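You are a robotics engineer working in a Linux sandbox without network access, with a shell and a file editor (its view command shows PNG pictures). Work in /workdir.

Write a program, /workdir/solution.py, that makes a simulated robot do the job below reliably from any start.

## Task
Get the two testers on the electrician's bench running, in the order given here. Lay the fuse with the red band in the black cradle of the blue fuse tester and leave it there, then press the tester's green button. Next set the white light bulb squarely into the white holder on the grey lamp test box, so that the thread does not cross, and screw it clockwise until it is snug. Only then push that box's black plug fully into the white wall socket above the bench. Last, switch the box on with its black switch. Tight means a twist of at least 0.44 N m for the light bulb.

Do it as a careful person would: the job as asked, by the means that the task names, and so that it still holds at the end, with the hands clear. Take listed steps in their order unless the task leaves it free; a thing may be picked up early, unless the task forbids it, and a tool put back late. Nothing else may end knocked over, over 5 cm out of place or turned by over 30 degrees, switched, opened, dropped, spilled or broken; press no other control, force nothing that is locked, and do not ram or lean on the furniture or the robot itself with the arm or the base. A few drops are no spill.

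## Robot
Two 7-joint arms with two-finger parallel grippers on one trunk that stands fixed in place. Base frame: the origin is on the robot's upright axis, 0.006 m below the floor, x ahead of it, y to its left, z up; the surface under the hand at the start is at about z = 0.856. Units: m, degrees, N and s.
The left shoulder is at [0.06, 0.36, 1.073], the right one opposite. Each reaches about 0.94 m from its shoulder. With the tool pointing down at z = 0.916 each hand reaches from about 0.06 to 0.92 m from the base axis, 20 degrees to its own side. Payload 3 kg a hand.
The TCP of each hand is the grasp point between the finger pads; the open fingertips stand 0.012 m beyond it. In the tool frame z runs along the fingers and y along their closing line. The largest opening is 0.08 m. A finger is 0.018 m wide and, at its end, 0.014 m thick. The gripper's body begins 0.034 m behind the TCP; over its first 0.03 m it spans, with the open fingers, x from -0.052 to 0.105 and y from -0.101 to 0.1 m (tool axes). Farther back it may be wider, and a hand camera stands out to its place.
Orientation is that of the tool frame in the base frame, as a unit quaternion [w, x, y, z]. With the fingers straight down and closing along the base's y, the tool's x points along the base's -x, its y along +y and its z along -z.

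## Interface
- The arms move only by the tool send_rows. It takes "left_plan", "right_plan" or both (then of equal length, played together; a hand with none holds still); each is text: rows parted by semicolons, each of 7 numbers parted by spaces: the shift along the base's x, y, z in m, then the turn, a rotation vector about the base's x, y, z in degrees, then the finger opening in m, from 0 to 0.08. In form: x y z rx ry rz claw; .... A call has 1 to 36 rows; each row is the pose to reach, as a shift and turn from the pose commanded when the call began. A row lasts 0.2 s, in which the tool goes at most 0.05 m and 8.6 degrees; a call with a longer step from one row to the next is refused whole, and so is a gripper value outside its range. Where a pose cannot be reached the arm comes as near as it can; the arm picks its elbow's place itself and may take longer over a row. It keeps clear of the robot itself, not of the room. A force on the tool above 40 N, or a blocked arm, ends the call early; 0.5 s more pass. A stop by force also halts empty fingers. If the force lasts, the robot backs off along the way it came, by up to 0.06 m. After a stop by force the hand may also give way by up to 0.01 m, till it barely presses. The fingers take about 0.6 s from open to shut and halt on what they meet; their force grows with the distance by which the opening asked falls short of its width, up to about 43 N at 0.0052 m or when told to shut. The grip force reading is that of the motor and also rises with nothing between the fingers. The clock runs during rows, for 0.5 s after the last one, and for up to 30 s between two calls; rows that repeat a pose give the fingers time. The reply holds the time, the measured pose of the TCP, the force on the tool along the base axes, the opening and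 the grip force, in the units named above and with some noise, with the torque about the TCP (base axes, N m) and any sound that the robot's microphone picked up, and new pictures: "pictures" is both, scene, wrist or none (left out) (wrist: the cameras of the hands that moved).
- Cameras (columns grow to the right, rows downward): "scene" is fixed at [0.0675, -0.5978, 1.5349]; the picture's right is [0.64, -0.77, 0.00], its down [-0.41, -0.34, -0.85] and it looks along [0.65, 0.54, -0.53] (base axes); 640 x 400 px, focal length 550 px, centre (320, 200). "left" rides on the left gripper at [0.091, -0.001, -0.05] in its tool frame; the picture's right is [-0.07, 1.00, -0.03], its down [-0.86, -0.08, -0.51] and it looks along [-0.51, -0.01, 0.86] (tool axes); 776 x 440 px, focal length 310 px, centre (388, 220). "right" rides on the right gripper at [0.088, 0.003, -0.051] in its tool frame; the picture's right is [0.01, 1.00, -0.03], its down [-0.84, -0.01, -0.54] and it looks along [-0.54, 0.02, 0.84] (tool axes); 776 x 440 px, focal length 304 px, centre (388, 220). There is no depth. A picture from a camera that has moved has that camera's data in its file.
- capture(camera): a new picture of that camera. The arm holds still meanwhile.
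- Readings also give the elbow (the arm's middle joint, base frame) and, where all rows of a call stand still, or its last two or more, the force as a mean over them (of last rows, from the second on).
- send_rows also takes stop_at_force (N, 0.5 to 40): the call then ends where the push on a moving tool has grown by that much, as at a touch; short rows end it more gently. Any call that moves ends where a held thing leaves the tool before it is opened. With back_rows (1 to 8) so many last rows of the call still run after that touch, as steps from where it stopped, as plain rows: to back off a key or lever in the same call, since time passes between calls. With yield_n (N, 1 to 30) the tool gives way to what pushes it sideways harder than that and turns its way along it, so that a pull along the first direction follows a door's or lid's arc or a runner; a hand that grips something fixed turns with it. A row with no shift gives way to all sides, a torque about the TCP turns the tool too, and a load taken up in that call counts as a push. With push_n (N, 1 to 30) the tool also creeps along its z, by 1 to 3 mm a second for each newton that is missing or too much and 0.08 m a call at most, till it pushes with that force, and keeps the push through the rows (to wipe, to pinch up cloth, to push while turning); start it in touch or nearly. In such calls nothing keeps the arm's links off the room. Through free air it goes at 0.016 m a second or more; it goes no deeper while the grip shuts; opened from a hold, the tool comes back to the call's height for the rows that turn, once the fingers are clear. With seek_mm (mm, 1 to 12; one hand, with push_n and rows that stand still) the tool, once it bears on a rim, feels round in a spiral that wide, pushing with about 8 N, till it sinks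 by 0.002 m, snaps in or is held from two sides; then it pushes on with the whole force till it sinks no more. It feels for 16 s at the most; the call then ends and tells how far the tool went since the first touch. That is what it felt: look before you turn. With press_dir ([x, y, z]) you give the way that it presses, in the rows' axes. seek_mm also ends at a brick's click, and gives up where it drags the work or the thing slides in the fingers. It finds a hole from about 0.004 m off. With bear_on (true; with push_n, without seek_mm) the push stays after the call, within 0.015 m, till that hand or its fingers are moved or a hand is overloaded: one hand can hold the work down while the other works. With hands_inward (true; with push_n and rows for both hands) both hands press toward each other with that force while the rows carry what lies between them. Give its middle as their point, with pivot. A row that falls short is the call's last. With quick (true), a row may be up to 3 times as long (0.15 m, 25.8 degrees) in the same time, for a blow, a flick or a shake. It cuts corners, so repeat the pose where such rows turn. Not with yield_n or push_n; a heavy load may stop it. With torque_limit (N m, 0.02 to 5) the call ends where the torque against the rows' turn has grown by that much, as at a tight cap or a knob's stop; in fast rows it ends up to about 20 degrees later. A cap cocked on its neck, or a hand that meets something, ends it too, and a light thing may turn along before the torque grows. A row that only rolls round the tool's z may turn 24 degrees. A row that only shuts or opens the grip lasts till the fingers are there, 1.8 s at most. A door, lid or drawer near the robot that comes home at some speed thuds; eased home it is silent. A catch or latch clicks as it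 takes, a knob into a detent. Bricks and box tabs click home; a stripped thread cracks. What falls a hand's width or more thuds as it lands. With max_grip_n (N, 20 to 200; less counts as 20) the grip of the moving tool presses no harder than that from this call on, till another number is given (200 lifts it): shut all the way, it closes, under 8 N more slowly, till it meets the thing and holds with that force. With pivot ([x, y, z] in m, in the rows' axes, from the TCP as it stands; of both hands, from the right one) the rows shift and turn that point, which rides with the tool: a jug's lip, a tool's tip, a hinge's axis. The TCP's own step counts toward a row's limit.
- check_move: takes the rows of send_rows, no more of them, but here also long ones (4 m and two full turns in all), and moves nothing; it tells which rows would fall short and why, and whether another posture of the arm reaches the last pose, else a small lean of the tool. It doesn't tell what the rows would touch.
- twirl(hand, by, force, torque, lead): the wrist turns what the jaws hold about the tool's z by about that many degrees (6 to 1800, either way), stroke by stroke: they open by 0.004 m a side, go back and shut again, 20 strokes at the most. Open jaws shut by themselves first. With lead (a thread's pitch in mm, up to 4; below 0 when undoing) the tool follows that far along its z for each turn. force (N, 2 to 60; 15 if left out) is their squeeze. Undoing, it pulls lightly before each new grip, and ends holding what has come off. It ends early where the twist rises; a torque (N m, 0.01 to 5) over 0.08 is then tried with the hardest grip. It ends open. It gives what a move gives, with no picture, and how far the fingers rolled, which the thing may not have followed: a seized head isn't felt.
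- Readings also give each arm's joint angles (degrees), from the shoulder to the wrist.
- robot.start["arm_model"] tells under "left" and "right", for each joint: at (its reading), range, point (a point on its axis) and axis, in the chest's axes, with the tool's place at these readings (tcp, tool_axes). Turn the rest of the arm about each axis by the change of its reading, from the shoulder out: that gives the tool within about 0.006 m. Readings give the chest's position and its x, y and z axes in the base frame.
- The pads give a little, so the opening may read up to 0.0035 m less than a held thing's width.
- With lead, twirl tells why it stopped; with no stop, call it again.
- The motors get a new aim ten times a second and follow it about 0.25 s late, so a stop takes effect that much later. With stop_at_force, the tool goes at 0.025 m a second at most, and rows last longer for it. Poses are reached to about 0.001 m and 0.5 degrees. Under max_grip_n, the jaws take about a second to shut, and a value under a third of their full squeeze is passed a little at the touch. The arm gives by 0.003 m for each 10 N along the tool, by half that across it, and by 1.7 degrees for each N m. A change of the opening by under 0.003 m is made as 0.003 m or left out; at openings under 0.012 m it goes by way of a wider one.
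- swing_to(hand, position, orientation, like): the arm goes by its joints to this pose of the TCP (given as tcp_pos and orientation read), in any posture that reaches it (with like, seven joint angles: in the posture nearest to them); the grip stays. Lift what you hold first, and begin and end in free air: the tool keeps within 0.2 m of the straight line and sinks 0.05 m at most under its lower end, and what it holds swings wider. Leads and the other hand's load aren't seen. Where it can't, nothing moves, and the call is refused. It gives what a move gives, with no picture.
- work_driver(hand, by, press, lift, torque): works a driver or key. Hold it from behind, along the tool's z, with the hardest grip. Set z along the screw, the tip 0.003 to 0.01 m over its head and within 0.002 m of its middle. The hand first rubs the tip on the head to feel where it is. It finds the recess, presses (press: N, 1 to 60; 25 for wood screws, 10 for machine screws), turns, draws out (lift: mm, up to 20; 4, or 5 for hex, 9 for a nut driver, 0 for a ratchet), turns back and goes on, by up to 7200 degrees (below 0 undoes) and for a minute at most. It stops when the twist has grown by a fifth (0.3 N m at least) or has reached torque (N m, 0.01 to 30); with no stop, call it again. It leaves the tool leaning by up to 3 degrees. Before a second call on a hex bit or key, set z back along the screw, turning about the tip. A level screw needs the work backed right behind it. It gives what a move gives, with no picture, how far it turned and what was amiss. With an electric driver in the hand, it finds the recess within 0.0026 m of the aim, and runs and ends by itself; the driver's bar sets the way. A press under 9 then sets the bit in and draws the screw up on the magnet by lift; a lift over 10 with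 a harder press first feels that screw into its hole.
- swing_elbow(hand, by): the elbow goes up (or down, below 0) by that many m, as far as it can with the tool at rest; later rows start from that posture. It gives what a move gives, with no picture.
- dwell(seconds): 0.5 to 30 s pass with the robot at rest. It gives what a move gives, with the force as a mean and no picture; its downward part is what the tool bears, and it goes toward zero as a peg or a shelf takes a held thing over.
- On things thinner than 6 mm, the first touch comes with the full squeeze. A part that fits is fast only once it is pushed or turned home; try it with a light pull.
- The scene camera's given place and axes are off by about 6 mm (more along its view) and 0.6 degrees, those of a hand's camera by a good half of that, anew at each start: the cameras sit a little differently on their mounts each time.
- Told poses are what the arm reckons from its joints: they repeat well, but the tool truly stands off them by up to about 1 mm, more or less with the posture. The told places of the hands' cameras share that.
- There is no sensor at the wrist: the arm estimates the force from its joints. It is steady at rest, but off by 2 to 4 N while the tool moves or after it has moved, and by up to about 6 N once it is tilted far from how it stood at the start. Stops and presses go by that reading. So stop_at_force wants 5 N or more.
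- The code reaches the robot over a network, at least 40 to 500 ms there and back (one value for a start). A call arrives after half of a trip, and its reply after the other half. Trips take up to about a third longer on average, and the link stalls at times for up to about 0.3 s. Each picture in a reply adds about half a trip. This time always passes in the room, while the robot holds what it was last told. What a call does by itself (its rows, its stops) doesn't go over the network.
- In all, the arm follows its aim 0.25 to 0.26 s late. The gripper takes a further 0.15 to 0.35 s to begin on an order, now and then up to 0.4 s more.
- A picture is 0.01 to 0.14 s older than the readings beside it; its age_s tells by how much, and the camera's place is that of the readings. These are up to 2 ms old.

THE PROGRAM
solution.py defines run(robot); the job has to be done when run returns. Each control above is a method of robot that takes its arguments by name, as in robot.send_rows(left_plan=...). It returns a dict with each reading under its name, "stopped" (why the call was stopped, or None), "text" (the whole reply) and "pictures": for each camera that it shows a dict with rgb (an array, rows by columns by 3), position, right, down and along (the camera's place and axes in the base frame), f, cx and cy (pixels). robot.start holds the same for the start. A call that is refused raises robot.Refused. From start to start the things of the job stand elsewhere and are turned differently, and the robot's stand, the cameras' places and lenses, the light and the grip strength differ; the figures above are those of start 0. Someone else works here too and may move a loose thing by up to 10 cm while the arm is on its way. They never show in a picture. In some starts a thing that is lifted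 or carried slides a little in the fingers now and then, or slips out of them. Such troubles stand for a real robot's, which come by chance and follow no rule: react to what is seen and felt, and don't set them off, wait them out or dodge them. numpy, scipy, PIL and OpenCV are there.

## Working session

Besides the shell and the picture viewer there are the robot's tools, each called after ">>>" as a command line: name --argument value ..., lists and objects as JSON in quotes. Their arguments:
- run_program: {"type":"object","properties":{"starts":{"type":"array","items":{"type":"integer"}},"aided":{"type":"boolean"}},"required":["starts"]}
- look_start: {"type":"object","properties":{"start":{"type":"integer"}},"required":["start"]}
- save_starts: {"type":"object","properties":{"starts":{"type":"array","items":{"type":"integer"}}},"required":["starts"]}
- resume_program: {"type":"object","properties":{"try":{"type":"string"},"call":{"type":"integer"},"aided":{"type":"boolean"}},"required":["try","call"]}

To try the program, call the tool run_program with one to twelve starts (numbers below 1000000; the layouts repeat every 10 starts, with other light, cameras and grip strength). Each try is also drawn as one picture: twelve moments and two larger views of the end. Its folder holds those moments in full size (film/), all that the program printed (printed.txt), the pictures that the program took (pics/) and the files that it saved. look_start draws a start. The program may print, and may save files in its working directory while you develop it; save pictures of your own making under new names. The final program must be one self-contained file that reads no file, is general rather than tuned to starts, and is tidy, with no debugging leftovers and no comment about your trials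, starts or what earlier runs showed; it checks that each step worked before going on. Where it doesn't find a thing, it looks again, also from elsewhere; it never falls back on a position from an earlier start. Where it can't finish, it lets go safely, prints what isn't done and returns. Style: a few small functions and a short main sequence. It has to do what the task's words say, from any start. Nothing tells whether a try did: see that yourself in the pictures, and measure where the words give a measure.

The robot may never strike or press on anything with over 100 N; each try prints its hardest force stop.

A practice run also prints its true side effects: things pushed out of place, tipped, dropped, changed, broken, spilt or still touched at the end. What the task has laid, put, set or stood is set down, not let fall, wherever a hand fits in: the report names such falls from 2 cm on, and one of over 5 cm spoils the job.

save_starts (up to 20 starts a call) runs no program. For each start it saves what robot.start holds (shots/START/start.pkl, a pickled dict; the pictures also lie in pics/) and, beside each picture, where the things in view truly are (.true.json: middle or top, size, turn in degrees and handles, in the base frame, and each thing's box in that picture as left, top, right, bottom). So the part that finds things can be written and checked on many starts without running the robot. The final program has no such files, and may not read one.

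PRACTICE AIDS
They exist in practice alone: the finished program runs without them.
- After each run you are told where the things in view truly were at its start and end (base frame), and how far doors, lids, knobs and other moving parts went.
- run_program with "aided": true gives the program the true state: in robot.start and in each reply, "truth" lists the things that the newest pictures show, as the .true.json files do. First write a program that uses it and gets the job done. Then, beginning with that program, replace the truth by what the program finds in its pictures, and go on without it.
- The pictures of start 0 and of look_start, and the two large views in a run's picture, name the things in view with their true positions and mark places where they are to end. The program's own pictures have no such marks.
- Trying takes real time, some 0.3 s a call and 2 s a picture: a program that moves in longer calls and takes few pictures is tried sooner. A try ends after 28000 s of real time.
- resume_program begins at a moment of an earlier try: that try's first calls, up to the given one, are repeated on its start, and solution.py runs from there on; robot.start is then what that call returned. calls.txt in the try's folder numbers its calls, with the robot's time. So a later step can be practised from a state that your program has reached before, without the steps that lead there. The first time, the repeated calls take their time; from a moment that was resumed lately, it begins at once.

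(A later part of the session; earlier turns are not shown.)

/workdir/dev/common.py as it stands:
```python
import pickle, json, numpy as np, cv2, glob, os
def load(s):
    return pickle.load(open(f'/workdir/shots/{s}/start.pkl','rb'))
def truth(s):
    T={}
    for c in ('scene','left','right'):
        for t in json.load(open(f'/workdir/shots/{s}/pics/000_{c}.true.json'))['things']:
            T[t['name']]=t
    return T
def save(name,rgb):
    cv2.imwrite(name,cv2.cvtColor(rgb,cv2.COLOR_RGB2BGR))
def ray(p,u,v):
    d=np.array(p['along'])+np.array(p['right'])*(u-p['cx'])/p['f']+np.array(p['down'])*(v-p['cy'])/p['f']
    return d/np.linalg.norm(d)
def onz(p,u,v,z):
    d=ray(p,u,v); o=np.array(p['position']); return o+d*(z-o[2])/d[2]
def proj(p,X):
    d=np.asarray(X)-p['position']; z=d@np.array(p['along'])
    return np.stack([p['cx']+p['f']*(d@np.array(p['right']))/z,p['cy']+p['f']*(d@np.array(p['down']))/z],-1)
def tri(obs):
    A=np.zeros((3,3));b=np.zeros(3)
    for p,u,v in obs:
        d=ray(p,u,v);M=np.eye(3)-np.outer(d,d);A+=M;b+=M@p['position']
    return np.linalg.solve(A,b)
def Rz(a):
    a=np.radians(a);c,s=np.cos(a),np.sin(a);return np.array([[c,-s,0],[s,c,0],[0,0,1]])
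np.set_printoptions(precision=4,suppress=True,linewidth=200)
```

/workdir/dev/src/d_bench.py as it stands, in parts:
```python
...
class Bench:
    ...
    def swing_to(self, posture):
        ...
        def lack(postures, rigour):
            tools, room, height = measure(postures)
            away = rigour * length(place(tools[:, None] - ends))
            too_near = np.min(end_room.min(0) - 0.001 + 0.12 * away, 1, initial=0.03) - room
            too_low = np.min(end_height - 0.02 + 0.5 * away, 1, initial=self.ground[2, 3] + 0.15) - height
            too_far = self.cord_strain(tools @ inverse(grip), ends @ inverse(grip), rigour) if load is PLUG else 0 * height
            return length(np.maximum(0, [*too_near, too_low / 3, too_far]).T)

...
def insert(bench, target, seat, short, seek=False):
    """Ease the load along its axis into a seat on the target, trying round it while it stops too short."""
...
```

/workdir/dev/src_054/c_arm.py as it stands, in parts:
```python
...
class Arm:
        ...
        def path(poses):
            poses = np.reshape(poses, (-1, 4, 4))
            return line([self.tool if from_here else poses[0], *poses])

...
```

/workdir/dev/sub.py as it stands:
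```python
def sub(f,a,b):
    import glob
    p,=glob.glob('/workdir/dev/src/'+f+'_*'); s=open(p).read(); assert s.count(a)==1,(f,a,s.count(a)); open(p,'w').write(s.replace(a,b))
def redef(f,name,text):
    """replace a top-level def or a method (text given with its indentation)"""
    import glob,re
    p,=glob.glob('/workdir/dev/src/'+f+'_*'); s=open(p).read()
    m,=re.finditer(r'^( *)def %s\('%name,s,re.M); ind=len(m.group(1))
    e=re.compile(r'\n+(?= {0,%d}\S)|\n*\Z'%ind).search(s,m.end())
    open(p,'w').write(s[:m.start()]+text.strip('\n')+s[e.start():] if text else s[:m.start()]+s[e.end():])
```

View /tmp/m.png

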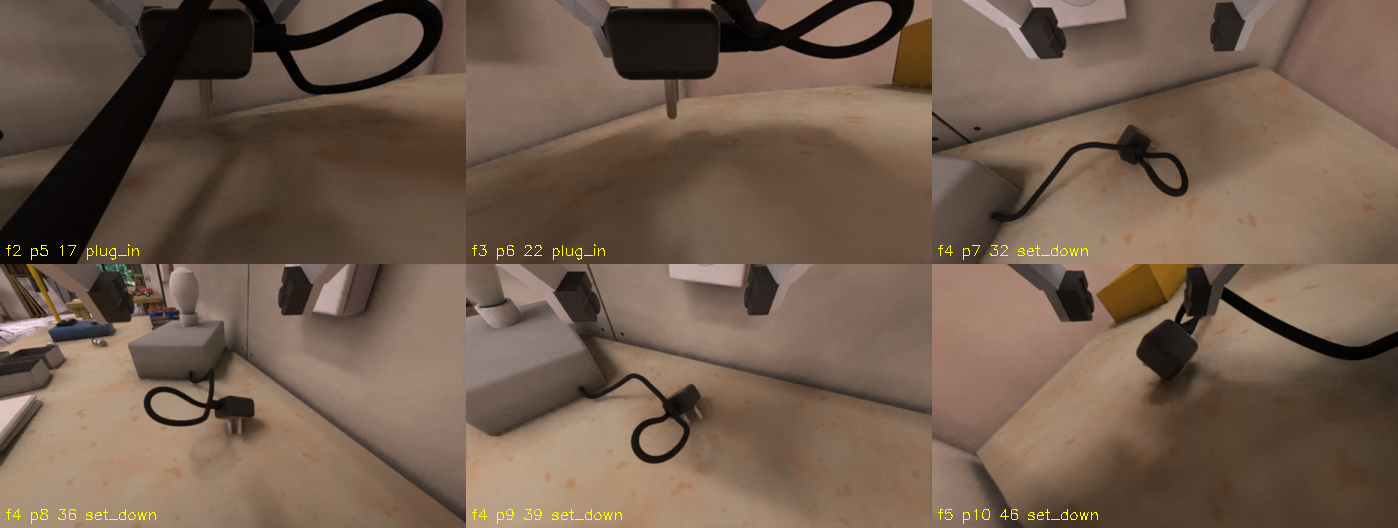

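```bash
cd /workdir; cat dev/pp; cat dev/plan.py; cat dev/jit.py dev/replay.py
```

```text
#!/bin/bash
# usage: dev/pp STEPS cases...   (offline planner on two cores)
s=$1; shift; printf '%s\n' "$@" | timeout ${T:-560} xargs -P2 -n1 python3 /workdir/dev/plan.py $s 2>&1 | grep -v "^ \|^Trace"
"""offline planner test: python3 dev/plan.py STEP[,STEP] START|rN ...   (kinematic fake robot, true frames)"""
import sys,time; sys.path.insert(0,'/workdir/dev')
import os; os.environ['OMP_NUM_THREADS']=os.environ['OPENBLAS_NUM_THREADS']='1'
from common import *
for _f in ('a','b','bb','c','d','e'): exec(open(glob.glob('/workdir/dev/src/%s_*'%_f)[0]).read())
def layouts():
    if os.path.exists('/workdir/dev/layouts.pkl'): return pickle.load(open('/workdir/dev/layouts.pkl','rb'))
    out={}
    for d in glob.glob('/workdir/runs/015*'):
        T=pickle.load(open(d+'/log.pkl','rb'))[-1]['truth']; t=T['lamp test box socket']
        G=pose(t['centre'])@turn(z=t['yaw']+90)@shift(-.011,0,-.17); z=G[2,3]; F={}
        t=T['red fuse']; F['FUSE']=pose(t['centre'])@turn(z=t['yaw'])
        for c in('blue','yellow'): t=T[c+' fuse']; F[c.upper()+'_FUSE']=pose(t['centre'])@turn(z=t['yaw'])
        t=T['fuse cradle']; F['TESTER']=pose(t['top'])@turn(z=t['yaw']+90)@shift(.085,-.046,.008)
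        t=T['light bulb']; F['BULB']=shift(*t['centre'][:2],z+.08)
        t=T['lamp test box']; F['BOX']=pose(t['centre'])@turn(z=t['yaw'])@shift(-.04,0,.0475)
        t=T['lamp test box plug']; F['PLUG']=pose(t['centre'])@turn(z=t['yaw'])@shift(z=.0095)
        out[int(d.split('start')[1])%10]={k:inverse(G)@v for k,v in F.items()}
    pickle.dump(out,open('/workdir/dev/layouts.pkl','wb')); return out
LAY=layouts()
LAY[3]['PLUG']=shift(-.035,.063,.029)@turn(z=118)@turn(x=-12)@turn(y=-4); LAY[4]['PLUG']=LAY[4]['PLUG']@turn(x=21); LAY[7]['PLUG']=LAY[7]['PLUG']@turn(y=-10)
def case(name):
    if name[0]!='r':
        t=truth(name)['lamp test box socket']; F=dict(LAY[int(name)%10])
        return pose(t['centre'])@turn(z=t['yaw']+90)@shift(-.011,0,-.17),F
    r=np.random.default_rng(int(name[1:])); u=r.uniform; yaw=u(-7,7)
    G=shift(u(.79,.92)+yaw*.008,u(-.47,-.36)+yaw*.016,u(.84,.865))@turn(z=yaw); F=dict(LAY[r.integers(10)])
    while True:
        B=shift(u(-.21,-.07),u(.03,.33),.095)@turn(z=u(-180,180) if os.environ.get('ANY') else u(-185,15))@shift(-.04); c=apply(B,lattice((-.06,-.07,0),(.14,.07,0)))
        if c[:,0].max()>.035 or c[:,0].min()<-.315 or c[:,1].max()>.44: continue
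        bl=[(B,*MM*np.array(BOX.bulk[0]))]; ex=apply(B,(.14,0,-.064))
        P=shift(u(-.24,-.02) if u()<.5 else u(-.045,-.02),u(-.2,.3),.031)@turn(z=u(-180,180))@turn(x=r.choice([0,0,u(-20,20)]))
        if clearance(balls([place(P)]),bl)<.045 or not .08<length(place(P)-ex)<.32: continue
        U=shift(u(-.3,-.05),u(-.1,.45),.08)
        if clearance(balls([place(U)-(0,0,.03)]),bl)<.06 or length(place(U-P)[:2])<.09: continue
        F.update(BOX=B,PLUG=P,BULB=U); return G,F
class Fake:
    class Refused(Exception): pass
    def __init__(s):
        s.start=load(0); s.r={k:v for k,v in s.start.items() if k!='pictures'}; s.n=0
        s.ch={d:Chain(s.start['arm_model'][d],pose(s.start['chest position'])) for d in('left','right')}; s.cmd={d:s.ch[d].forward([np.radians(s.r[d+'_joint angles'])])[7,0] for d in s.ch}
        for d in s.ch: s.put(d,np.radians(s.r[d+'_joint angles']))
        s.start=dict(s.r)
    def put(s,d,q,stopped=None):
        T=s.ch[d].forward([q])[7,0]; x,y,z,w=Rotation.from_matrix(T[:3,:3]).as_quat(); s.n+=1
        s.r.update({d+'_joint angles':np.degrees(q),d+'_tcp_pos':place(T),d+'_orientation':[w,x,y,z],'stopped':stopped,'heard':'click snap'}); return s.r
    def swing_to(s,hand,position,orientation,like): s.cmd[hand]=s.ch[hand].forward([np.radians(like)])[7,0]; return s.put(hand,np.radians(like))
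    def send_rows(s,**k):
        d='left' if 'left_plan' in k else 'right'; q=np.radians(s.r[d+'_joint angles']); C=s.cmd[d]
        for row in k[d+'_plan'].split(';'):
            v=np.array(row.split(),float); s.cmd[d]=pose(place(C)+v[:3],(turn(*v[3:6])@C)[:3,:3]); (n,),ok=s.ch[d].solve(s.cmd[d],q[None])
            if not ok.all(): say('SHORT')
            else: q=n
        s.r[d+'_gripper_width']=v[6] or s.w
        return s.put(d,q)
class Done(Exception): pass
OUT=[]
def say(*a): OUT.append(' '.join(map(str,a)))
class V:
    def __init__(s,arm): s.camera=arm.tool@pose(CAMERA)
    def glows(s,m): return any("o30" in o for o in OUT)
Arm.look=lambda a:V(a)
def _tool(T): return '%.0f/%.0f/%+.1f'%(heading(T[:,2]) if T[2,2]>-.999 else heading(-T[:,0]),angle(T[:3,2],(0,0,-1)),T[2,0])
_choose=Arm.choose
def choose(arm,options,blocks,*a,**k):
    t=time.time(); options=list(options); o,q=_choose(arm,options,blocks,*a,**k)
    if len(o.poses)>1 and not k.get('from_here') and 'patience' not in k and not arm.load: say('[c%.1f %s>%s gap%s o%.0f %.0fs]'%(o.cost,_tool(o.poses[1]),_tool([*o.poses,*o.later][-1]),'/'.join('%.0f'%(1000*hand_clearance(line([P[0],*P]),o.opening,blocks)) for P in(o.poses,o.later) if len(P)),1000*o.opening,time.time()-t)); LAST.append((arm,o,q,blocks))
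    return o,q
Arm.choose=choose; LAST=[]
_route=Arm.route
def route(arm,goal,lack):
    n=[0,1]; t=time.time()
    def l(s,rigour): n[:]=n[0]+1,rigour; return lack(s,rigour)
    try: S=_route(arm,goal,l)
    except Blocked: say('NOROUTE',np.degrees([arm.joints,goal]).round().astype(int).tolist()); raise
    if n[1]<1 or arm.load: say('<%s%d r%.2f s%d d%.0f %.0fs>'%('L' if arm.load else '',*n,len(S),np.abs(goal-arm.joints).sum(),time.time()-t))
    return S
Arm.route=route
TRUE={}
def _fit(thing,views,guesses): return Match(100,.9,TRUE[thing])
Thing.fit=_fit; Thing.guesses=lambda t,*a:[TRUE[t]]
Bench.confirm=lambda b,t,v:b.frames[t]
def check_load(arm): return Match(99,1,arm.tool@inverse(arm.load[1])),None
def insert(bench,target,seat,*a,**k): bench.arm.move(seat@bench.arm.load[1]); raise Done
_let=let_go
def let_go(bench):
    arm=bench.arm; t=arm.load[0]; F=arm.tool@inverse(arm.load[1]); F[2,3]=bench.ground[2,3]+t.rests[0][0]; arm.move(F@arm.load[1])
    if t is BOX and length(place(F-TRUE[t]))>.06: R=inverse(TRUE[t])@TRUE[PLUG]; R[0,3]+=.04; TRUE[PLUG]=F@R@shift(z=-.007)@turn(x=-45)
    TRUE[t]=F; F=inverse(bench.ground)@F; say('put',t.name,place(F)[:2].round(2),'%.0f'%heading(F[:,0])); _let(bench)
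_feel=Arm.feel
def feel(arm,goal,force,*a):
    if force==15:
        M=goal@inverse(arm.aim); c=TRUE[BOX]@shift(.04); say('slide %.0fdeg'%heading(M[:,0]),place(inverse(c)@M@c).round(3)[:2])
        for t in(BOX,BULB): TRUE[t]=M@TRUE[t]
    return _feel(arm,goal,force,*a)
Arm.feel=feel
_shed=shed_the_cord
def shed_the_cord(b):
    _shed(b); F=b.arm.tool@inverse(b.arm.load[1]); say('shed %.0f'%bearing(b,F),_tool(b.arm.tool))
def everything(b):
    r=b.arm.robot; b.locate(SOCKET,35,3); b.park(); say('first',r.n)
    for f,w,t,F in((fit_the_bulb,.057,BULB,TRUE[BOX]@HOLDER),(plug_in,.04,PLUG,TRUE[SOCKET]@PLUGGED)):
        r.w=w
        try: f(b)
        except Done: b.arm.load=None; withdraw(b,t); TRUE[t]=b.frames[t]=F
    r.w=.013; switch_on(b)
def test(name,step):
    G,F=case(name); robot=Fake(); b=Bench(robot); b.ground=G; OUT.clear(); LAST.clear()
    TRUE.update({globals()[k]:G@v for k,v in F.items()}); TRUE[SOCKET]=G@shift(z=.17)
    if step in('plug','switch'): TRUE[BULB]=TRUE[BOX]@HOLDER
    if step=='switch': TRUE[PLUG]=TRUE[SOCKET]@PLUGGED
    r=np.random.default_rng(abs(int(name.lstrip('r'))))
    if step=='lying': h,t=BULB.rests[1+r.integers(12)]; TRUE[BULB]=raised(pose(place(TRUE[BULB])),h-.08)@t
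    if step.startswith('moved'):
        r=np.random.default_rng([int(name.lstrip('r')),int(step[5:])]); step='fuse'; b.frames=dict(TRUE); bl=b.blocks(FUSE,'bench')
        while True:
            M=pose(apply(turn(z=r.uniform(0,360)),(r.uniform(.04,.1),0,0)))@TRUE[FUSE]@turn(z=r.uniform(-40,40))
            if clearance(balls(apply(M,lattice((-.025,-.009,0),(.025,.009,0),.01))),bl)>.008 and (inverse(G)@M)[0,3]>-.56: break
        TRUE[FUSE]=M; M=inverse(G)@M; say('fuse',place(M)[:2].round(3),'%.0f'%heading(M[:,0]))
    b.frames=dict(TRUE); robot.w=dict(fuse=.0155,bulb=.057,lying=.057,plug=.04,switch=.013,button=0,room=.04,all=.04)[step]
    for a in(b.arm,b.idle): a.move(rest_pose(a))
    if step=='button': b.use('left')
    f=dict(fuse=lay_the_fuse,button=press_the_button,bulb=fit_the_bulb,lying=fit_the_bulb,plug=plug_in,switch=switch_on,all=everything)[step]
    def g(b):
        try: f(b)
        except Failed as e: import traceback; say('FAILED:',e,[f.name for f in traceback.extract_tb(e.__traceback__)][1:-2]); raise
    t=time.time()
    try: ok=not persist(g,b,int(os.environ.get('A',1)))
    except Done: ok=True
    d=lambda k:'%s(%.2f,%.2f,%.0f)'%(k.lower(),*place(F[k])[:2],heading(F[k][:,0]))
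    print('ok ' if ok else 'BAD',name,step,*(map(d,('BOX','PLUG','BULB')) if not ok or os.environ.get('V') else ()),*OUT,'calls',robot.n,'%.0fs'%(time.time()-t),flush=True); return b
if __name__=='__main__':
    for step in sys.argv[1].split(','):
        for n in sys.argv[2:]: test(n,step)
"""python3 dev/jit.py RUN:fit count : plan the plug from a recorded state, jittered"""
import sys; sys.path.insert(0,'/workdir/dev')
from replay import *
run,n=sys.argv[1].split(':'); r=np.random.default_rng(0)
for k in range(int(sys.argv[2])):
    b,F=state(run,int(n)); u=lambda s:r.uniform(-s,s,3)*(k>0)
    b.frames[PLUG]=TRUE[PLUG]=pose(u(.002)*(1,1,0))@b.frames[PLUG]@turn(*u(3))
    b.frames[BULB]=b.frames[BOX]@HOLDER; b.arm.robot.w=.04; b.arm.robot.swing_to('right',0,0,np.degrees(b.arm.joints)); OUT.clear(); t=time.time()
    try: fetch_the_plug(b)
    except Failed as e: say('FAILED',e)
    print(run,*[o for o in OUT if o[0]!='<'],'%.0fs'%(time.time()-t),flush=True)
"""bench state of a run at a fit index, and reasons why options fail"""
import sys; sys.path.insert(0,'/workdir/dev')
import plan
from plan import *
from collections import Counter
def state(run,n):
    d=glob.glob('/workdir/runs/%s*'%run)[0]; F=pickle.load(open(d+'/fits.pkl','rb')); L=pickle.load(open(d+'/log.pkl','rb'))
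    TH={t.name:t for t in vars(plan).values() if isinstance(t,Thing)}; b=Bench(Fake())
    for kind,name,fr,V in F[:n+1]:
        if kind=='fit' and 'yellow' not in name and 'blue' not in name: b.frames[TH[name]]=fr
        if kind=='fit' and name=='wall socket': b.ground=raised(fr,-.17)
    r=L[V[-1][0]]['reply']
    for a in(b.arm,b.idle): a.read(r,UPRIGHT)
    TRUE.update(b.frames); return b,F
def names(blocks):
    return [([k for k,c in FURNITURE.items() if np.allclose(c[0],lo)]+[t.name for t in TRUE for c in t.bulk if np.allclose(MM*np.array(c[0]),lo)]+['robot'])[0] for f,lo,hi in blocks]
def reasons(arm,O,blocks,here=False,top=12):
    ex={}; N=names(blocks)
    for o in O:
        path=line([arm.tool if here else o.poses[0],*o.poses]); g=hand_clearance(o.poses,o.opening,blocks)
        if g>-.005: g=hand_clearance(path,o.opening,blocks)
        if g<-.005 and not here: continue
        key='%s>%s'%(plan._tool(o.poses[1]),plan._tool(o.poses[-1]))
        if g<.003: k='hand %s %.0f'%(N[np.argmin([hand_clearance(path,o.opening,[b]) for b in blocks])],g*1000)
        else:
            S,ok=arm.chain.solve(o.poses[0],SEED_POSTURES); S=[arm.joints] if here else S[ok]
            for n in range(2,len(o.poses)+1):
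                P=arm.chain.follow(line([path[0],*o.poses[:n]]),S) if len(S) else []
                if not len(P): break
            if not len(P): k='lost%d'%(n-1) if len(S) else 'unreach'
            else:
                c=np.array([[clearance(arm.chain.limbs(p),[b]) for b in blocks] for p in P]); i=c.min(1).argmax()
                k='%s %d/%d limb %s %.0f gap %.0f'%('OK' if c[i].min()>.005 else 'no',(c.min(1)>.005).sum(),len(P),N[c[i].argmin()],c[i].min()*1000,g*1000)
        ex.setdefault(key,Counter())[k]+=1
    for k,v in sorted(ex.items(),key=lambda e:-sum(s[:2] in('OK','no') for s in e[1]))[:top]: print(' ',k,dict(v.most_common(5)))
def fresh(name):
    G,F=case(name); b=Bench(Fake()); b.ground=G; TRUE.update({vars(plan)[k]:G@v for k,v in F.items()}); TRUE[SOCKET]=G@shift(z=.17); b.frames=dict(TRUE)
    for a in(b.arm,b.idle): a.move(rest_pose(a))
    return b
def show(b,n,f): f=inverse(b.ground)@f; print(n,place(f).round(3),'yaw %.0f tilt %.0f top->%.0f'%(heading(f[:,0]),angle(f[:3,2],(0,0,1)),heading(f[:,2])))
def perpose(arm,O,blocks,top=10):
    N=names(blocks); R=[]
    for o in O:
        segs=[line([a,a,c]) for a,c in zip(o.poses,o.poses[1:])]; g=[hand_clearance(p,o.opening,blocks) for p in segs]; R.append((min(g),o,g,segs))
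    seen=Counter()
    for m,o,g,segs in sorted(R,key=lambda e:-e[0]):
        key='%s>%s'%(plan._tool(o.poses[1]),plan._tool(o.poses[-1])); seen[key]+=1
        if seen[key]>1: continue
        if len(seen)>top: break
        S,ok=arm.chain.solve(o.poses[-1],SEED_POSTURES); L=max([clearance(arm.chain.limbs([s]),blocks) for s in S[ok]],default=-1)
        S,ok=arm.chain.solve(o.poses[0],SEED_POSTURES); L0=max([clearance(arm.chain.limbs([s]),blocks) for s in S[ok]],default=-1)
        print('  c%.1f'%o.cost,key,'limbs %.0f %.0f'%(L0*1000,L*1000),[('%.0f'%(x*1000))+(N[np.argmin([hand_clearance(p,o.opening,[k]) for k in blocks])][:6] if x<.004 else '') for x,p in zip(g,segs)])
def ends(b,grips,lo=-.02):
    e=Errand(PLUG,grips,[]); bl=b.blocks(PLUG); N=names(bl); home=b.frames[SOCKET]@PLUGGED; seen=set()
    for g in list(e.free_grips(b))[::-1]:
        k=plan._tool(home@g.hold)
        if k in seen: continue
        seen.add(k); out=[]; m=1
        for T in (g.poses[1],home@shift(z=.005)@g.hold,home@shift(z=.028)@g.hold):
            S,ok=b.arm.chain.solve(T,SEED_POSTURES); c=np.array([[clearance(b.arm.chain.limbs([s]),[x]) for x in bl] for s in S[ok]]); h=[hand_clearance([T],.05,[x]) for x in bl]; m=min(m,*h)
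            out.append('%.0f %s '%(1000*min(h),N[np.argmin(h)][:6])+('/ %.0f %s'%(1000*c.min(1).max(),N[c[c.min(1).argmax()].argmin()][:6]) if ok.any() else 'unreach'))
        if m>lo: print('  ',plan._tool(g.poses[1]),k,out)
```

```bash
cd /workdir && python3 - <<'E' && dev/pp all 0 1 2 3 4 5 6 7 8 9 | cut -c1-420
import sys; sys.path.insert(0,'dev')
from sub import *
sub('d','''end_height - 0.02 + 0.5 * away, 1, initial''','''end_height - 0.02 + 0.015 * rigour + away, 1, initial''')
E
```

```text
ok  0 all first 13 [c1.6 30/30/-0.5>-63/30/-0.5 gap34/18 o80 2s] <L69 r1.00 s4 d1 0s> [c0.8 62/30/-0.5>7/60/+0.9 gap27/33 o50 1s] shed 3 62/30/-0.5 <L88 r1.00 s3 d4 0s> [c0.1 97/45/+0.7>97/9/+0.2 gap13 o30 0s] <2515 r0.48 s4 d3 6s> calls 92 14s
ok  1 all first 11 [c3.2 90/60/-0.9>8/60/-0.9 gap12/17 o80 2s] <L1548 r0.61 s4 d3 5s> <5087 r0.20 s3 d3 12s> [c6.5 -7/24/+0.3>-17/109/+0.9 gap8/7 o50 0s] shed -3 -31/62/+0.8 <L140 r1.00 s6 d6 0s> <443 r0.88 s4 d5 1s> [c0.0 -17/40/+0.6>-17/4/+0.1 gap14 o30 0s] <605 r0.88 s6 d4 1s> calls 95 27s
ok  2 all first 13 [c1.4 60/20/-0.3>-8/20/-0.3 gap59/19 o80 2s] <L906 r0.88 s7 d3 2s> [c0.5 -51/0/-0.0>-66/0/-0.0 gap56/27 o50 0s] <L123 r1.00 s3 d2 0s> put plug [-0.19 -0.14] -150 [c0.8 114/30/+0.5>-6/60/-0.9 gap37/18 o50 0s] shed 1 114/30/+0.5 <L262 r1.00 s6 d5 1s> [c0.0 -88/40/+0.6>-88/4/+0.1 gap14 o30 0s] <541 r0.88 s6 d5 1s> calls 109 18s
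ok  3 all first 14 [c2.1 90/50/-0.8>16/50/-0.8 gap25/16 o80 2s] <L277 r1.00 s4 d2 0s> [c3.0 40/44/-0.6>-11/60/+0.9 gap8/32 o50 0s] shed 24 40/44/-0.6 <L130 r1.00 s5 d4 0s> [c3.5 -4/40/-0.6>-9/40/-0.6 gap23 o80 2s] slide -5deg [-0.019  0.006] [c1.5 59/43/+0.6>8/15/+0.1 gap11 o30 0s] <579 r0.88 s5 d9 2s> calls 120 19s
ok  4 all first 12 [c3.2 90/60/-0.9>-21/60/-0.9 gap12/17 o80 1s] <L1182 r0.78 s5 d6 5s> [c8.0 6/30/-0.4>-24/30/-0.4 gap19/34 o74 0s] <L266 r1.00 s3 d2 0s> put plug [-0.11  0.01] -16 [c-2.9 98/10/-0.1>8/78/-0.6 gap10/22 o74 1s] shed -65 -16/26/-0.4 <L53 r1.00 s3 d6 0s> [c0.1 -46/45/+0.7>-46/9/+0.2 gap8 o30 0s] <1550 r0.69 s8 d5 4s> calls 117 23s
ok  5 all first 11 [c1.6 30/30/-0.5>-58/30/-0.5 gap36/16 o80 2s] <L82 r1.00 s4 d1 0s> [c1.4 -62/21/-0.3>3/70/+0.9 gap11/24 o50 1s] shed 16 -68/14/+0.1 <L311 r1.00 s6 d7 1s> [c0.1 42/45/+0.7>42/9/+0.2 gap13 o30 0s] calls 95 12s
ok  6 all first 11 [c1.6 90/30/-0.5>-10/30/-0.5 gap28/27 o80 2s] <L364 r1.00 s6 d2 1s> [c2.2 55/17/-0.2>12/100/-1.0 gap14/10 o50 0s] shed -108 55/17/-0.2 <L521 r0.88 s6 d6 1s> [c5.2 30/20/-0.3>16/20/-0.3 gap17 o80 1s] slide -14deg [-0.019 -0.027] [c0.1 76/45/+0.7>76/9/+0.2 gap11 o30 0s] calls 111 14s
ok  7 all first 13 [c2.4 90/60/-0.9>-37/60/-0.9 gap12/17 o80 2s] <L1674 r0.61 s4 d5 5s> [c4.2 -13/40/-0.6>-73/40/-0.6 gap7/18 o52 0s] <L1258 r0.69 s4 d3 2s> put plug [-0.14  0.01] -78 <1997 r0.54 s4 d3 3s> [c-3.8 -143/7/+0.0>13/84/-0.6 gap26/39 o74 1s] shed -16 11/38/+0.0 <L550 r0.88 s4 d7 1s> [c0.1 -27/45/+0.7>-27/9/+0.2 gap12 o30 0s] <934 r0.78 s5 d4 2s> calls 124 27s
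ok  9 all first 11 [c1.9 60/30/-0.5>-40/30/-0.5 gap40/11 o80 2s] <L111 r1.00 s4 d3 0s> [c2.1 62/50/+0.8>17/41/-0.6 gap14/17 o50 1s] shed 69 62/50/+0.8 <L66 r1.00 s4 d4 0s> [c0.2 10/30/+0.5>-170/6/-0.1 gap7 o30 0s] <671 r0.88 s4 d7 2s> calls 94 10s
ok  8 all first 12 [c0.9 60/0/-0.0>-2/0/-0.0 gap28/47 o80 2s] <L854 r0.88 s8 d2 2s> <3414 r0.38 s8 d5 10s> [c5.5 12/41/+0.6>7/50/-0.8 gap8/17 o50 0s] <1147 r0.69 s3 d4 1s> shed -108 12/41/+0.6 <L2859 r0.48 s8 d8 13s> [c2.5 68/0/-0.0>63/0/-0.0 gap37 o80 1s] slide -5deg [-0.019 -0.006] [c1.6 74/47/+0.7>37/17/+0.1 gap9 o30 0s] calls 121 39s
```

```bash
cd /workdir && python3 - <<'E' && dev/pp all 0 1 4 7 8 | sed 's/\[c[^]]*\]//g' | cut -c1-420; echo "RUN,FIT,TRIES='047_start17',28,5" > /tmp/r.py;  dev/mk dev/restore.py /tmp/r.py dev/x_go.py && echo ok
import sys; sys.path.insert(0,'dev')
from sub import *
sub('d','''end_height - 0.02 + 0.015 * rigour + away, 1, initial''','''end_height - 0.02 + (0.5 + rigour ** 8) * away, 1, initial''')
E
```

```text
ok  0 all first 13  <L388 r0.88 s3 d1 0s>  <375 r0.88 s2 d3 0s> shed 3 62/30/-0.5 <L431 r0.88 s3 d4 1s>  <402 r0.88 s2 d5 1s> <967 r0.78 s5 d3 2s> calls 90 11s
ok  1 all first 11  <L631 r0.88 s3 d3 1s> <1613 r0.69 s7 d3 3s>  <646 r0.88 s4 d5 1s> shed -3 -31/62/+0.8 <L189 r1.00 s7 d6 0s> <435 r0.88 s4 d5 1s>  <384 r0.88 s2 d4 0s> <376 r0.88 s3 d5 0s> calls 98 15s
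ok  4 all first 12  <L969 r0.78 s6 d6 3s> <547 r0.88 s4 d2 0s>  <783 r0.78 s2 d3 1s> <L425 r0.88 s3 d2 1s> put plug [-0.11  0.01] -16  shed -65 -16/26/-0.4 <L384 r0.88 s2 d6 1s>  <588 r0.88 s5 d5 1s> <402 r0.88 s3 d5 0s> calls 111 21s
ok  7 all first 13  <L1499 r0.69 s7 d5 4s>  <609 r0.88 s2 d3 1s> <L1090 r0.78 s3 d3 2s> put plug [-0.14  0.01] -78 <1304 r0.69 s3 d3 1s>  shed -16 11/38/+0.0 <L397 r0.88 s3 d7 1s>  <836 r0.78 s4 d4 1s> <386 r0.88 s3 d4 0s> calls 123 24s
ok  8 all first 12  <L864 r0.88 s7 d2 2s> <1754 r0.69 s7 d5 5s>  <774 r0.78 s2 d4 1s> shed -108 12/41/+0.6 <L4913 r0.26 s10 d8 23s>  slide -5deg [-0.019 -0.006]  <416 r0.88 s3 d9 1s> <640 r0.88 s7 d6 1s> calls 115 45s
ok
```

```bash
cd /workdir && python3 - <<'E' && dev/pp all 0 1 4 7 8 | sed 's/\[c[^]]*\]//g' | cut -c1-420; dev/mk dev/restore.py /tmp/r.py dev/x_go.py && echo ok
import sys; sys.path.insert(0,'dev')
from sub import *
sub('d','''end_height - 0.02 + (0.5 + rigour ** 8) * away, 1, initial''','''end_height - 0.02 * (1 - rigour ** 2) + 0.5 * away, 1, initial''')
E
```

```text
ok  0 all first 13  <L47 r1.00 s4 d1 0s>  shed 3 62/30/-0.5 <L30 r1.00 s3 d4 0s>  calls 94 7s
ok  1 all first 11  <L86 r1.00 s5 d3 0s> <619 r0.88 s4 d3 1s>  shed -3 -31/62/+0.8 <L93 r1.00 s5 d6 0s>  calls 92 10s
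ok  4 all first 12  <L342 r1.00 s5 d6 1s> <1293 r0.69 s4 d2 2s>  <L38 r1.00 s3 d2 0s> put plug [-0.11  0.01] -16  shed -65 -16/26/-0.4 <L3 r1.00 s2 d6 0s>  calls 113 16s
ok  7 all first 13  <L505 r0.88 s5 d5 1s> <827 r0.78 s3 d2 1s>  <L337 r1.00 s3 d3 0s> put plug [-0.14  0.01] -78 <1190 r0.69 s3 d3 1s>  shed -16 11/38/+0.0 <L33 r1.00 s3 d7 0s>  calls 118 17s
ok  8 all first 12  <L2259 r0.61 s12 d2 5s> <1820 r0.61 s7 d5 4s>  shed -108 12/41/+0.6 <L3425 r0.42 s12 d8 14s>  slide -5deg [-0.019 -0.006]  calls 129 37s
ok
```

>>> resume_program --try "047_start17" --call 166 --aided true

```text
start 17: the program ran to its end; ended at 605 s after 181 calls; force stops 0; side effects: lamp tester is still touched; lamp tester cord is still touched; picture: runs/056_start17/film.png
truly, at the start (base frame, m): red fuse middle [0.395, 0.271, 0.864], turned 54.0 degrees; fuse cradle top [0.497, 0.288, 0.897], turned -86.0 degrees; fuse test button middle [0.585, 0.249, 0.901], slid to -0.0 (shut 0.0, open 0.004); lamp test box middle [0.842, -0.09, 0.903], turned -117.0 degrees; lamp test box plug middle [0.917, -0.258, 0.878], turned -13.0 degrees; lamp test box socket middle [0.963, -0.324, 1.026], turned -85.0 degrees; lamp test switch middle [0.746, -0.098, 0.885], turned to -0.0 degrees (shut 0.0, open 50.0); earths drawer middle [0.857, -0.132, 1.378], slid to 0.0254 (shut 0.0, open 0.128); markers drawer middle [0.857, -0.132, 1.248], slid to 0.0253 (shut 0.0, open 0.128); saddles drawer middle [0.882, -0.13, 1.313], slid to -0.0 (shut 0.0, open 0.128); cable connector middle [0.803, 0.244, 1.369], turned -102.0 degrees; crimps drawer middle [0.875, -0.03, 1.313], slid to 0.0 (shut 0.0, open 0.128); caps drawer middle [0.833, 0.168, 1.313], slid to 0.0255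 (shut 0.0, open 0.128); studs drawer middle [0.875, -0.03, 1.378], slid to 0.0 (shut 0.0, open 0.128); lock rings drawer middle [0.875, -0.03, 1.248], slid to 0.0 (shut 0.0, open 0.128); ties packet middle [0.824, 0.066, 1.441], turned -89.0 degrees
truly, at the end (base frame, m): red fuse middle [0.496, 0.29, 0.906], turned 95.0 degrees; fuse cradle top [0.497, 0.288, 0.897], turned -86.0 degrees; fuse test button middle [0.585, 0.249, 0.901], slid to -0.0 (shut 0.0, open 0.004); lamp test box middle [0.875, -0.21, 0.943], turned -110.0 degrees; lamp test box plug middle [0.949, -0.325, 1.026], turned -85.0 degrees; lamp test box socket middle [0.963, -0.324, 1.026], turned -85.0 degrees; lamp test switch middle [0.78, -0.231, 0.949], turned to 0.0 degrees (shut 0.0, open 50.0); lamp test box cord middle [0.889, -0.362, 0.988]; light bulb middle [0.9, -0.144, 0.995], turned 88.0 degrees; connectors bin middle [0.555, -0.537, 0.891], turned -85.0 degrees; double socket plate middle [0.561, -0.254, 0.869], turned -84.0 degrees; double socket plate middle [0.56, -0.253, 0.86], turned -87.0 degrees; markers drawer middle [0.857, -0.132, 1.248], slid to 0.0253 (shut 0.0, open 0.128); cable connector middle [0.486, -0.591, 0.866], turned -171.0 degrees; voltage pen middle [0.48, 0.509, 0.865], turned -75.0 degrees; saddles drawer middle [0.882, -0.13, 1.313], slid to -0.0 (shut 0.0, open 0.128)
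truly, parts that move: fuse test button slides from 0 (shut) to 4 (open) mm: -0 at the start, -0 to -0 on the way, -0 at the end; lamp test switch turns from 0 (shut) to 50 (open) degrees: -0 at the start, -0 to 0.1 on the way, 0 at the end; earths drawer slides from 0 (shut) to 128 (open) mm: 25.4 at the start, 25.4 to 25.4 on the way, 25.4 at the end; markers drawer slides from 0 (shut) to 128 (open) mm: 25.3 at the start, 25.3 to 25.3 on the way, 25.3 at the end; saddles drawer slides from 0 (shut) to 128 (open) mm: -0 at the start, -0 to -0 on the way, -0 at the end; crimps drawer slides from 0 (shut) to 128 (open) mm: 0 at the start, 0 to 0 on the way, 0 at the end; caps drawer slides from 0 (shut) to 128 (open) mm: 25.5 at the start, 25.5 to 25.5 on the way, 25.5 at the end; studs drawer slides from 0 (shut) to 128 (open) mm: 0 at the start, 0 to 0 on the way, 0 at the end
```

```bash
cd /workdir && W=150 dev/lg 056 '^[!]|FAILED|chose|slide|route|fit plug|held|##' | uniq -c | head -70
```

```text
      1 === 056_start17
      1 ## plug_in call 0 cpu 1
      1 #0 [9] fit plug sup 0.62 ev 118 err [-0.2 -0.1 -0.1] yaw -20 tilt 13.2 (true -19 16)
      1 # chose cost 4.2 -15/43/-0.7 -> -60/43/-0.7 gap 9 14 open 0.052
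      1 #2 [17] held plug sup 0.59 ev 25 err [-2.1 0.4 -3.] yaw -23 tilt 5.3 (true -23 16)
      1 # slide [1.5 0.9 2.4] [1.7 12.6 4.5] w 0.0403
      1 # chose cost 0.0 -60/43/-0.7 -> -60/43/-0.7 gap 14 open 0.050
      1 #3 [22] held plug sup 0.62 ev 19 err [0.2 0.7 -2.2] yaw -65 tilt 8.0 (true -68 16)
      1 # slide [0.6 1.9 2.5] [-0.8 7.1 1.6] w 0.0403
      1 ## set_down call 22 cpu 8
      1 !23 r t 338.9 [0.8473, -0.3667, 0.8987] F [0.4, 1.3, 1.2] M [-0.09, -0.09, 0.14] w 0.0403 {'force': 6} 
      1 #4 [38] fit plug sup 0.64 ev 102 err [-0. -0. 0.5] yaw -63 tilt 46.8 (true -63 46)
      1 # chose cost 3.6 -72/33/-0.2 -> 12/30/0.5 gap 8 23 open 0.050
      1 # route 1245 rigour 0.69 4
      1 #6 [50] held plug sup 0.72 ev 18 err [0. -0.7 0.5] yaw -50 tilt 49.1 (true -52 45)
      1 # slide [2.4 0.8 0.9] [-1.2 1.5 -8.5] w 0.0363
      1 # chose cost 0.0 15/28/0.5 -> 15/28/0.5 gap 19 open 0.046
      1 #7 [54] held plug sup 0.72 ev 20 err [-0.1 -0.7 -1.3] yaw -77 tilt 0.5 (true -78 4)
      1 # slide [-1.4 -0. 0.8] [0.1 0.4 -0.] w 0.0363
      1 ## set_down call 54 cpu 20
      1 !55 r t 395.2 [0.8634, -0.324, 0.8903] F [-0.6, -2.3, 1.0] M [0.18, 0.0, 0.3] w 0.0363 {'force': 6} 
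      1 #8 [72] fit plug sup 0.47 ev 33 err [-0.3 1.3 0.] yaw -139 tilt 71.0 (true -139 70)
      1 #9 [79] fit plug sup 0.77 ev 60 err [5.7 -10.3 -10.9] yaw -141 tilt 69.7 (true -139 70)
      1 #10 [91] fit plug sup 0.57 ev 80 err [-0.3 0.4 0.4] yaw -139 tilt 70.7 (true -139 70)
      1 # chose cost 4.9 131/21/-0.4 -> -34/50/0.8 gap 34 23 open 0.050
      1 #! FAILED the plug is no longer where it was
      1 ## plug_in call 98 cpu 39
      1 #12 [113] fit plug sup 0.37 ev 4 err [-104.9 88.4 104.1] yaw 137 tilt 98.5 (true -119 82)
      1 #13 [119] fit plug sup 0.40 ev 18 err [266.8 -144.6 5.3] yaw -12 tilt 52.6 (true -105 45)
      1 #14 [127] fit plug sup 0.45 ev 25 err [47.5 195.3 5.8] yaw 152 tilt 68.1 (true -105 45)
      1 #15 [134] fit plug sup 0.83 ev 59 err [1.9 -9.1 -9.4] yaw -154 tilt 58.7 (true -105 45)
      1 #16 [148] fit plug sup 0.60 ev 94 err [-0.1 -0.1 -0.1] yaw -107 tilt 44.7 (true -105 45)
      1 # chose cost 1.2 161/25/-0.4 -> 3/110/0.9 gap 25 21 open 0.050
      1 #18 [156] held plug sup 0.62 ev 12 err [2.5 -0.3 0.5] yaw -107 tilt 44.6 (true -105 45)
      1 # slide [-0.4 0.2 -0.3] [-0. 0. 0.] w 0.0363
      1 # chose cost 0.0 3/110/0.9 -> 3/110/0.9 gap 22 open 0.046
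      1 #19 [167] held plug sup 0.63 ev 13 err [-2.1 0.1 1.8] yaw -87 tilt 90.1 (true -89 89)
      1 # slide [-0.1 0.4 -0.4] [0. 0. -0.] w 0.0363
      1 #20 [168] held plug sup 0.64 ev 13 err [-2.9 0.2 1.6] yaw -87 tilt 90.1 (true -89 89)
      1 # slide [-0.2 -0.1 0.1] [0. -0. -0.] w 0.0363
      1 !170 r t 583.5 [0.9152, -0.3259, 1.0267] F [-0.8, -0.1, 1.2] M [0.1, 0.19, 0.09] w 0.0363 {'force': 6} 
      1 !171 r t 586.9 [0.9276, -0.3251, 1.0281] F [0.5, -0.8, -0.8] M [-0.1, 0.2, 0.2] w 0.0363 {'push_n': 12, 'seek_mm': 6} 
      1 #22 [172] held plug sup 0.65 ev 14 err [-1.8 0.3 1.6] yaw -86 tilt 90.2 (true -88 89)
      1 # slide [0.2 0.1 0.6] [-0. -0. 0.] w 0.0363
      1 !173 r t 592.8 [0.936, -0.3257, 1.0275] F [-27.5, -1.3, 2.5] M [-0.02, -0.02, -0.15] w 0.0363 {'push_n': 30} snap 
      1 !178 swing_to r t 601.0 [0.8603, -0.4184, 1.0188] F [1.3, 4.8, -7.1] M [-0.31, 0.29, 0.47] w 0.0514 dq 25.0 stopped (right hand): the arm was blocked 
      1 #! FAILED the right arm was stopped on its way
      1 ## plug_in call 178 cpu 58
      1 !179 swing_to r t 602.2 [0.8583, -0.4205, 1.0123] F [2.6, 4.5, -5.3] M [-0.09, 0.27, 0.34] w 0.0518 dq 29.0 stopped (right hand): the arm was blocked 
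      1 #! FAILED the right arm was stopped on its way
      1 ## plug_in call 179 cpu 58
      1 !180 swing_to r t 603.4 [0.8557, -0.4221, 1.0046] F [2.4, 4.0, -3.9] M [-0.12, 0.23, 0.34] w 0.0518 dq 27.0 stopped (right hand): the arm was blocked;
      1 #! FAILED the right arm was stopped on its way
      1 ## plug_in call 180 cpu 58
      1 !181 swing_to r t 605.0 [0.8526, -0.4232, 0.9944] F [0.2, 6.2, -5.9] M [-0.22, 0.23, 0.42] w 0.0518 dq 27.1 stopped (right hand): the arm was blocked 
      1 #! FAILED the right arm was stopped on its way
```

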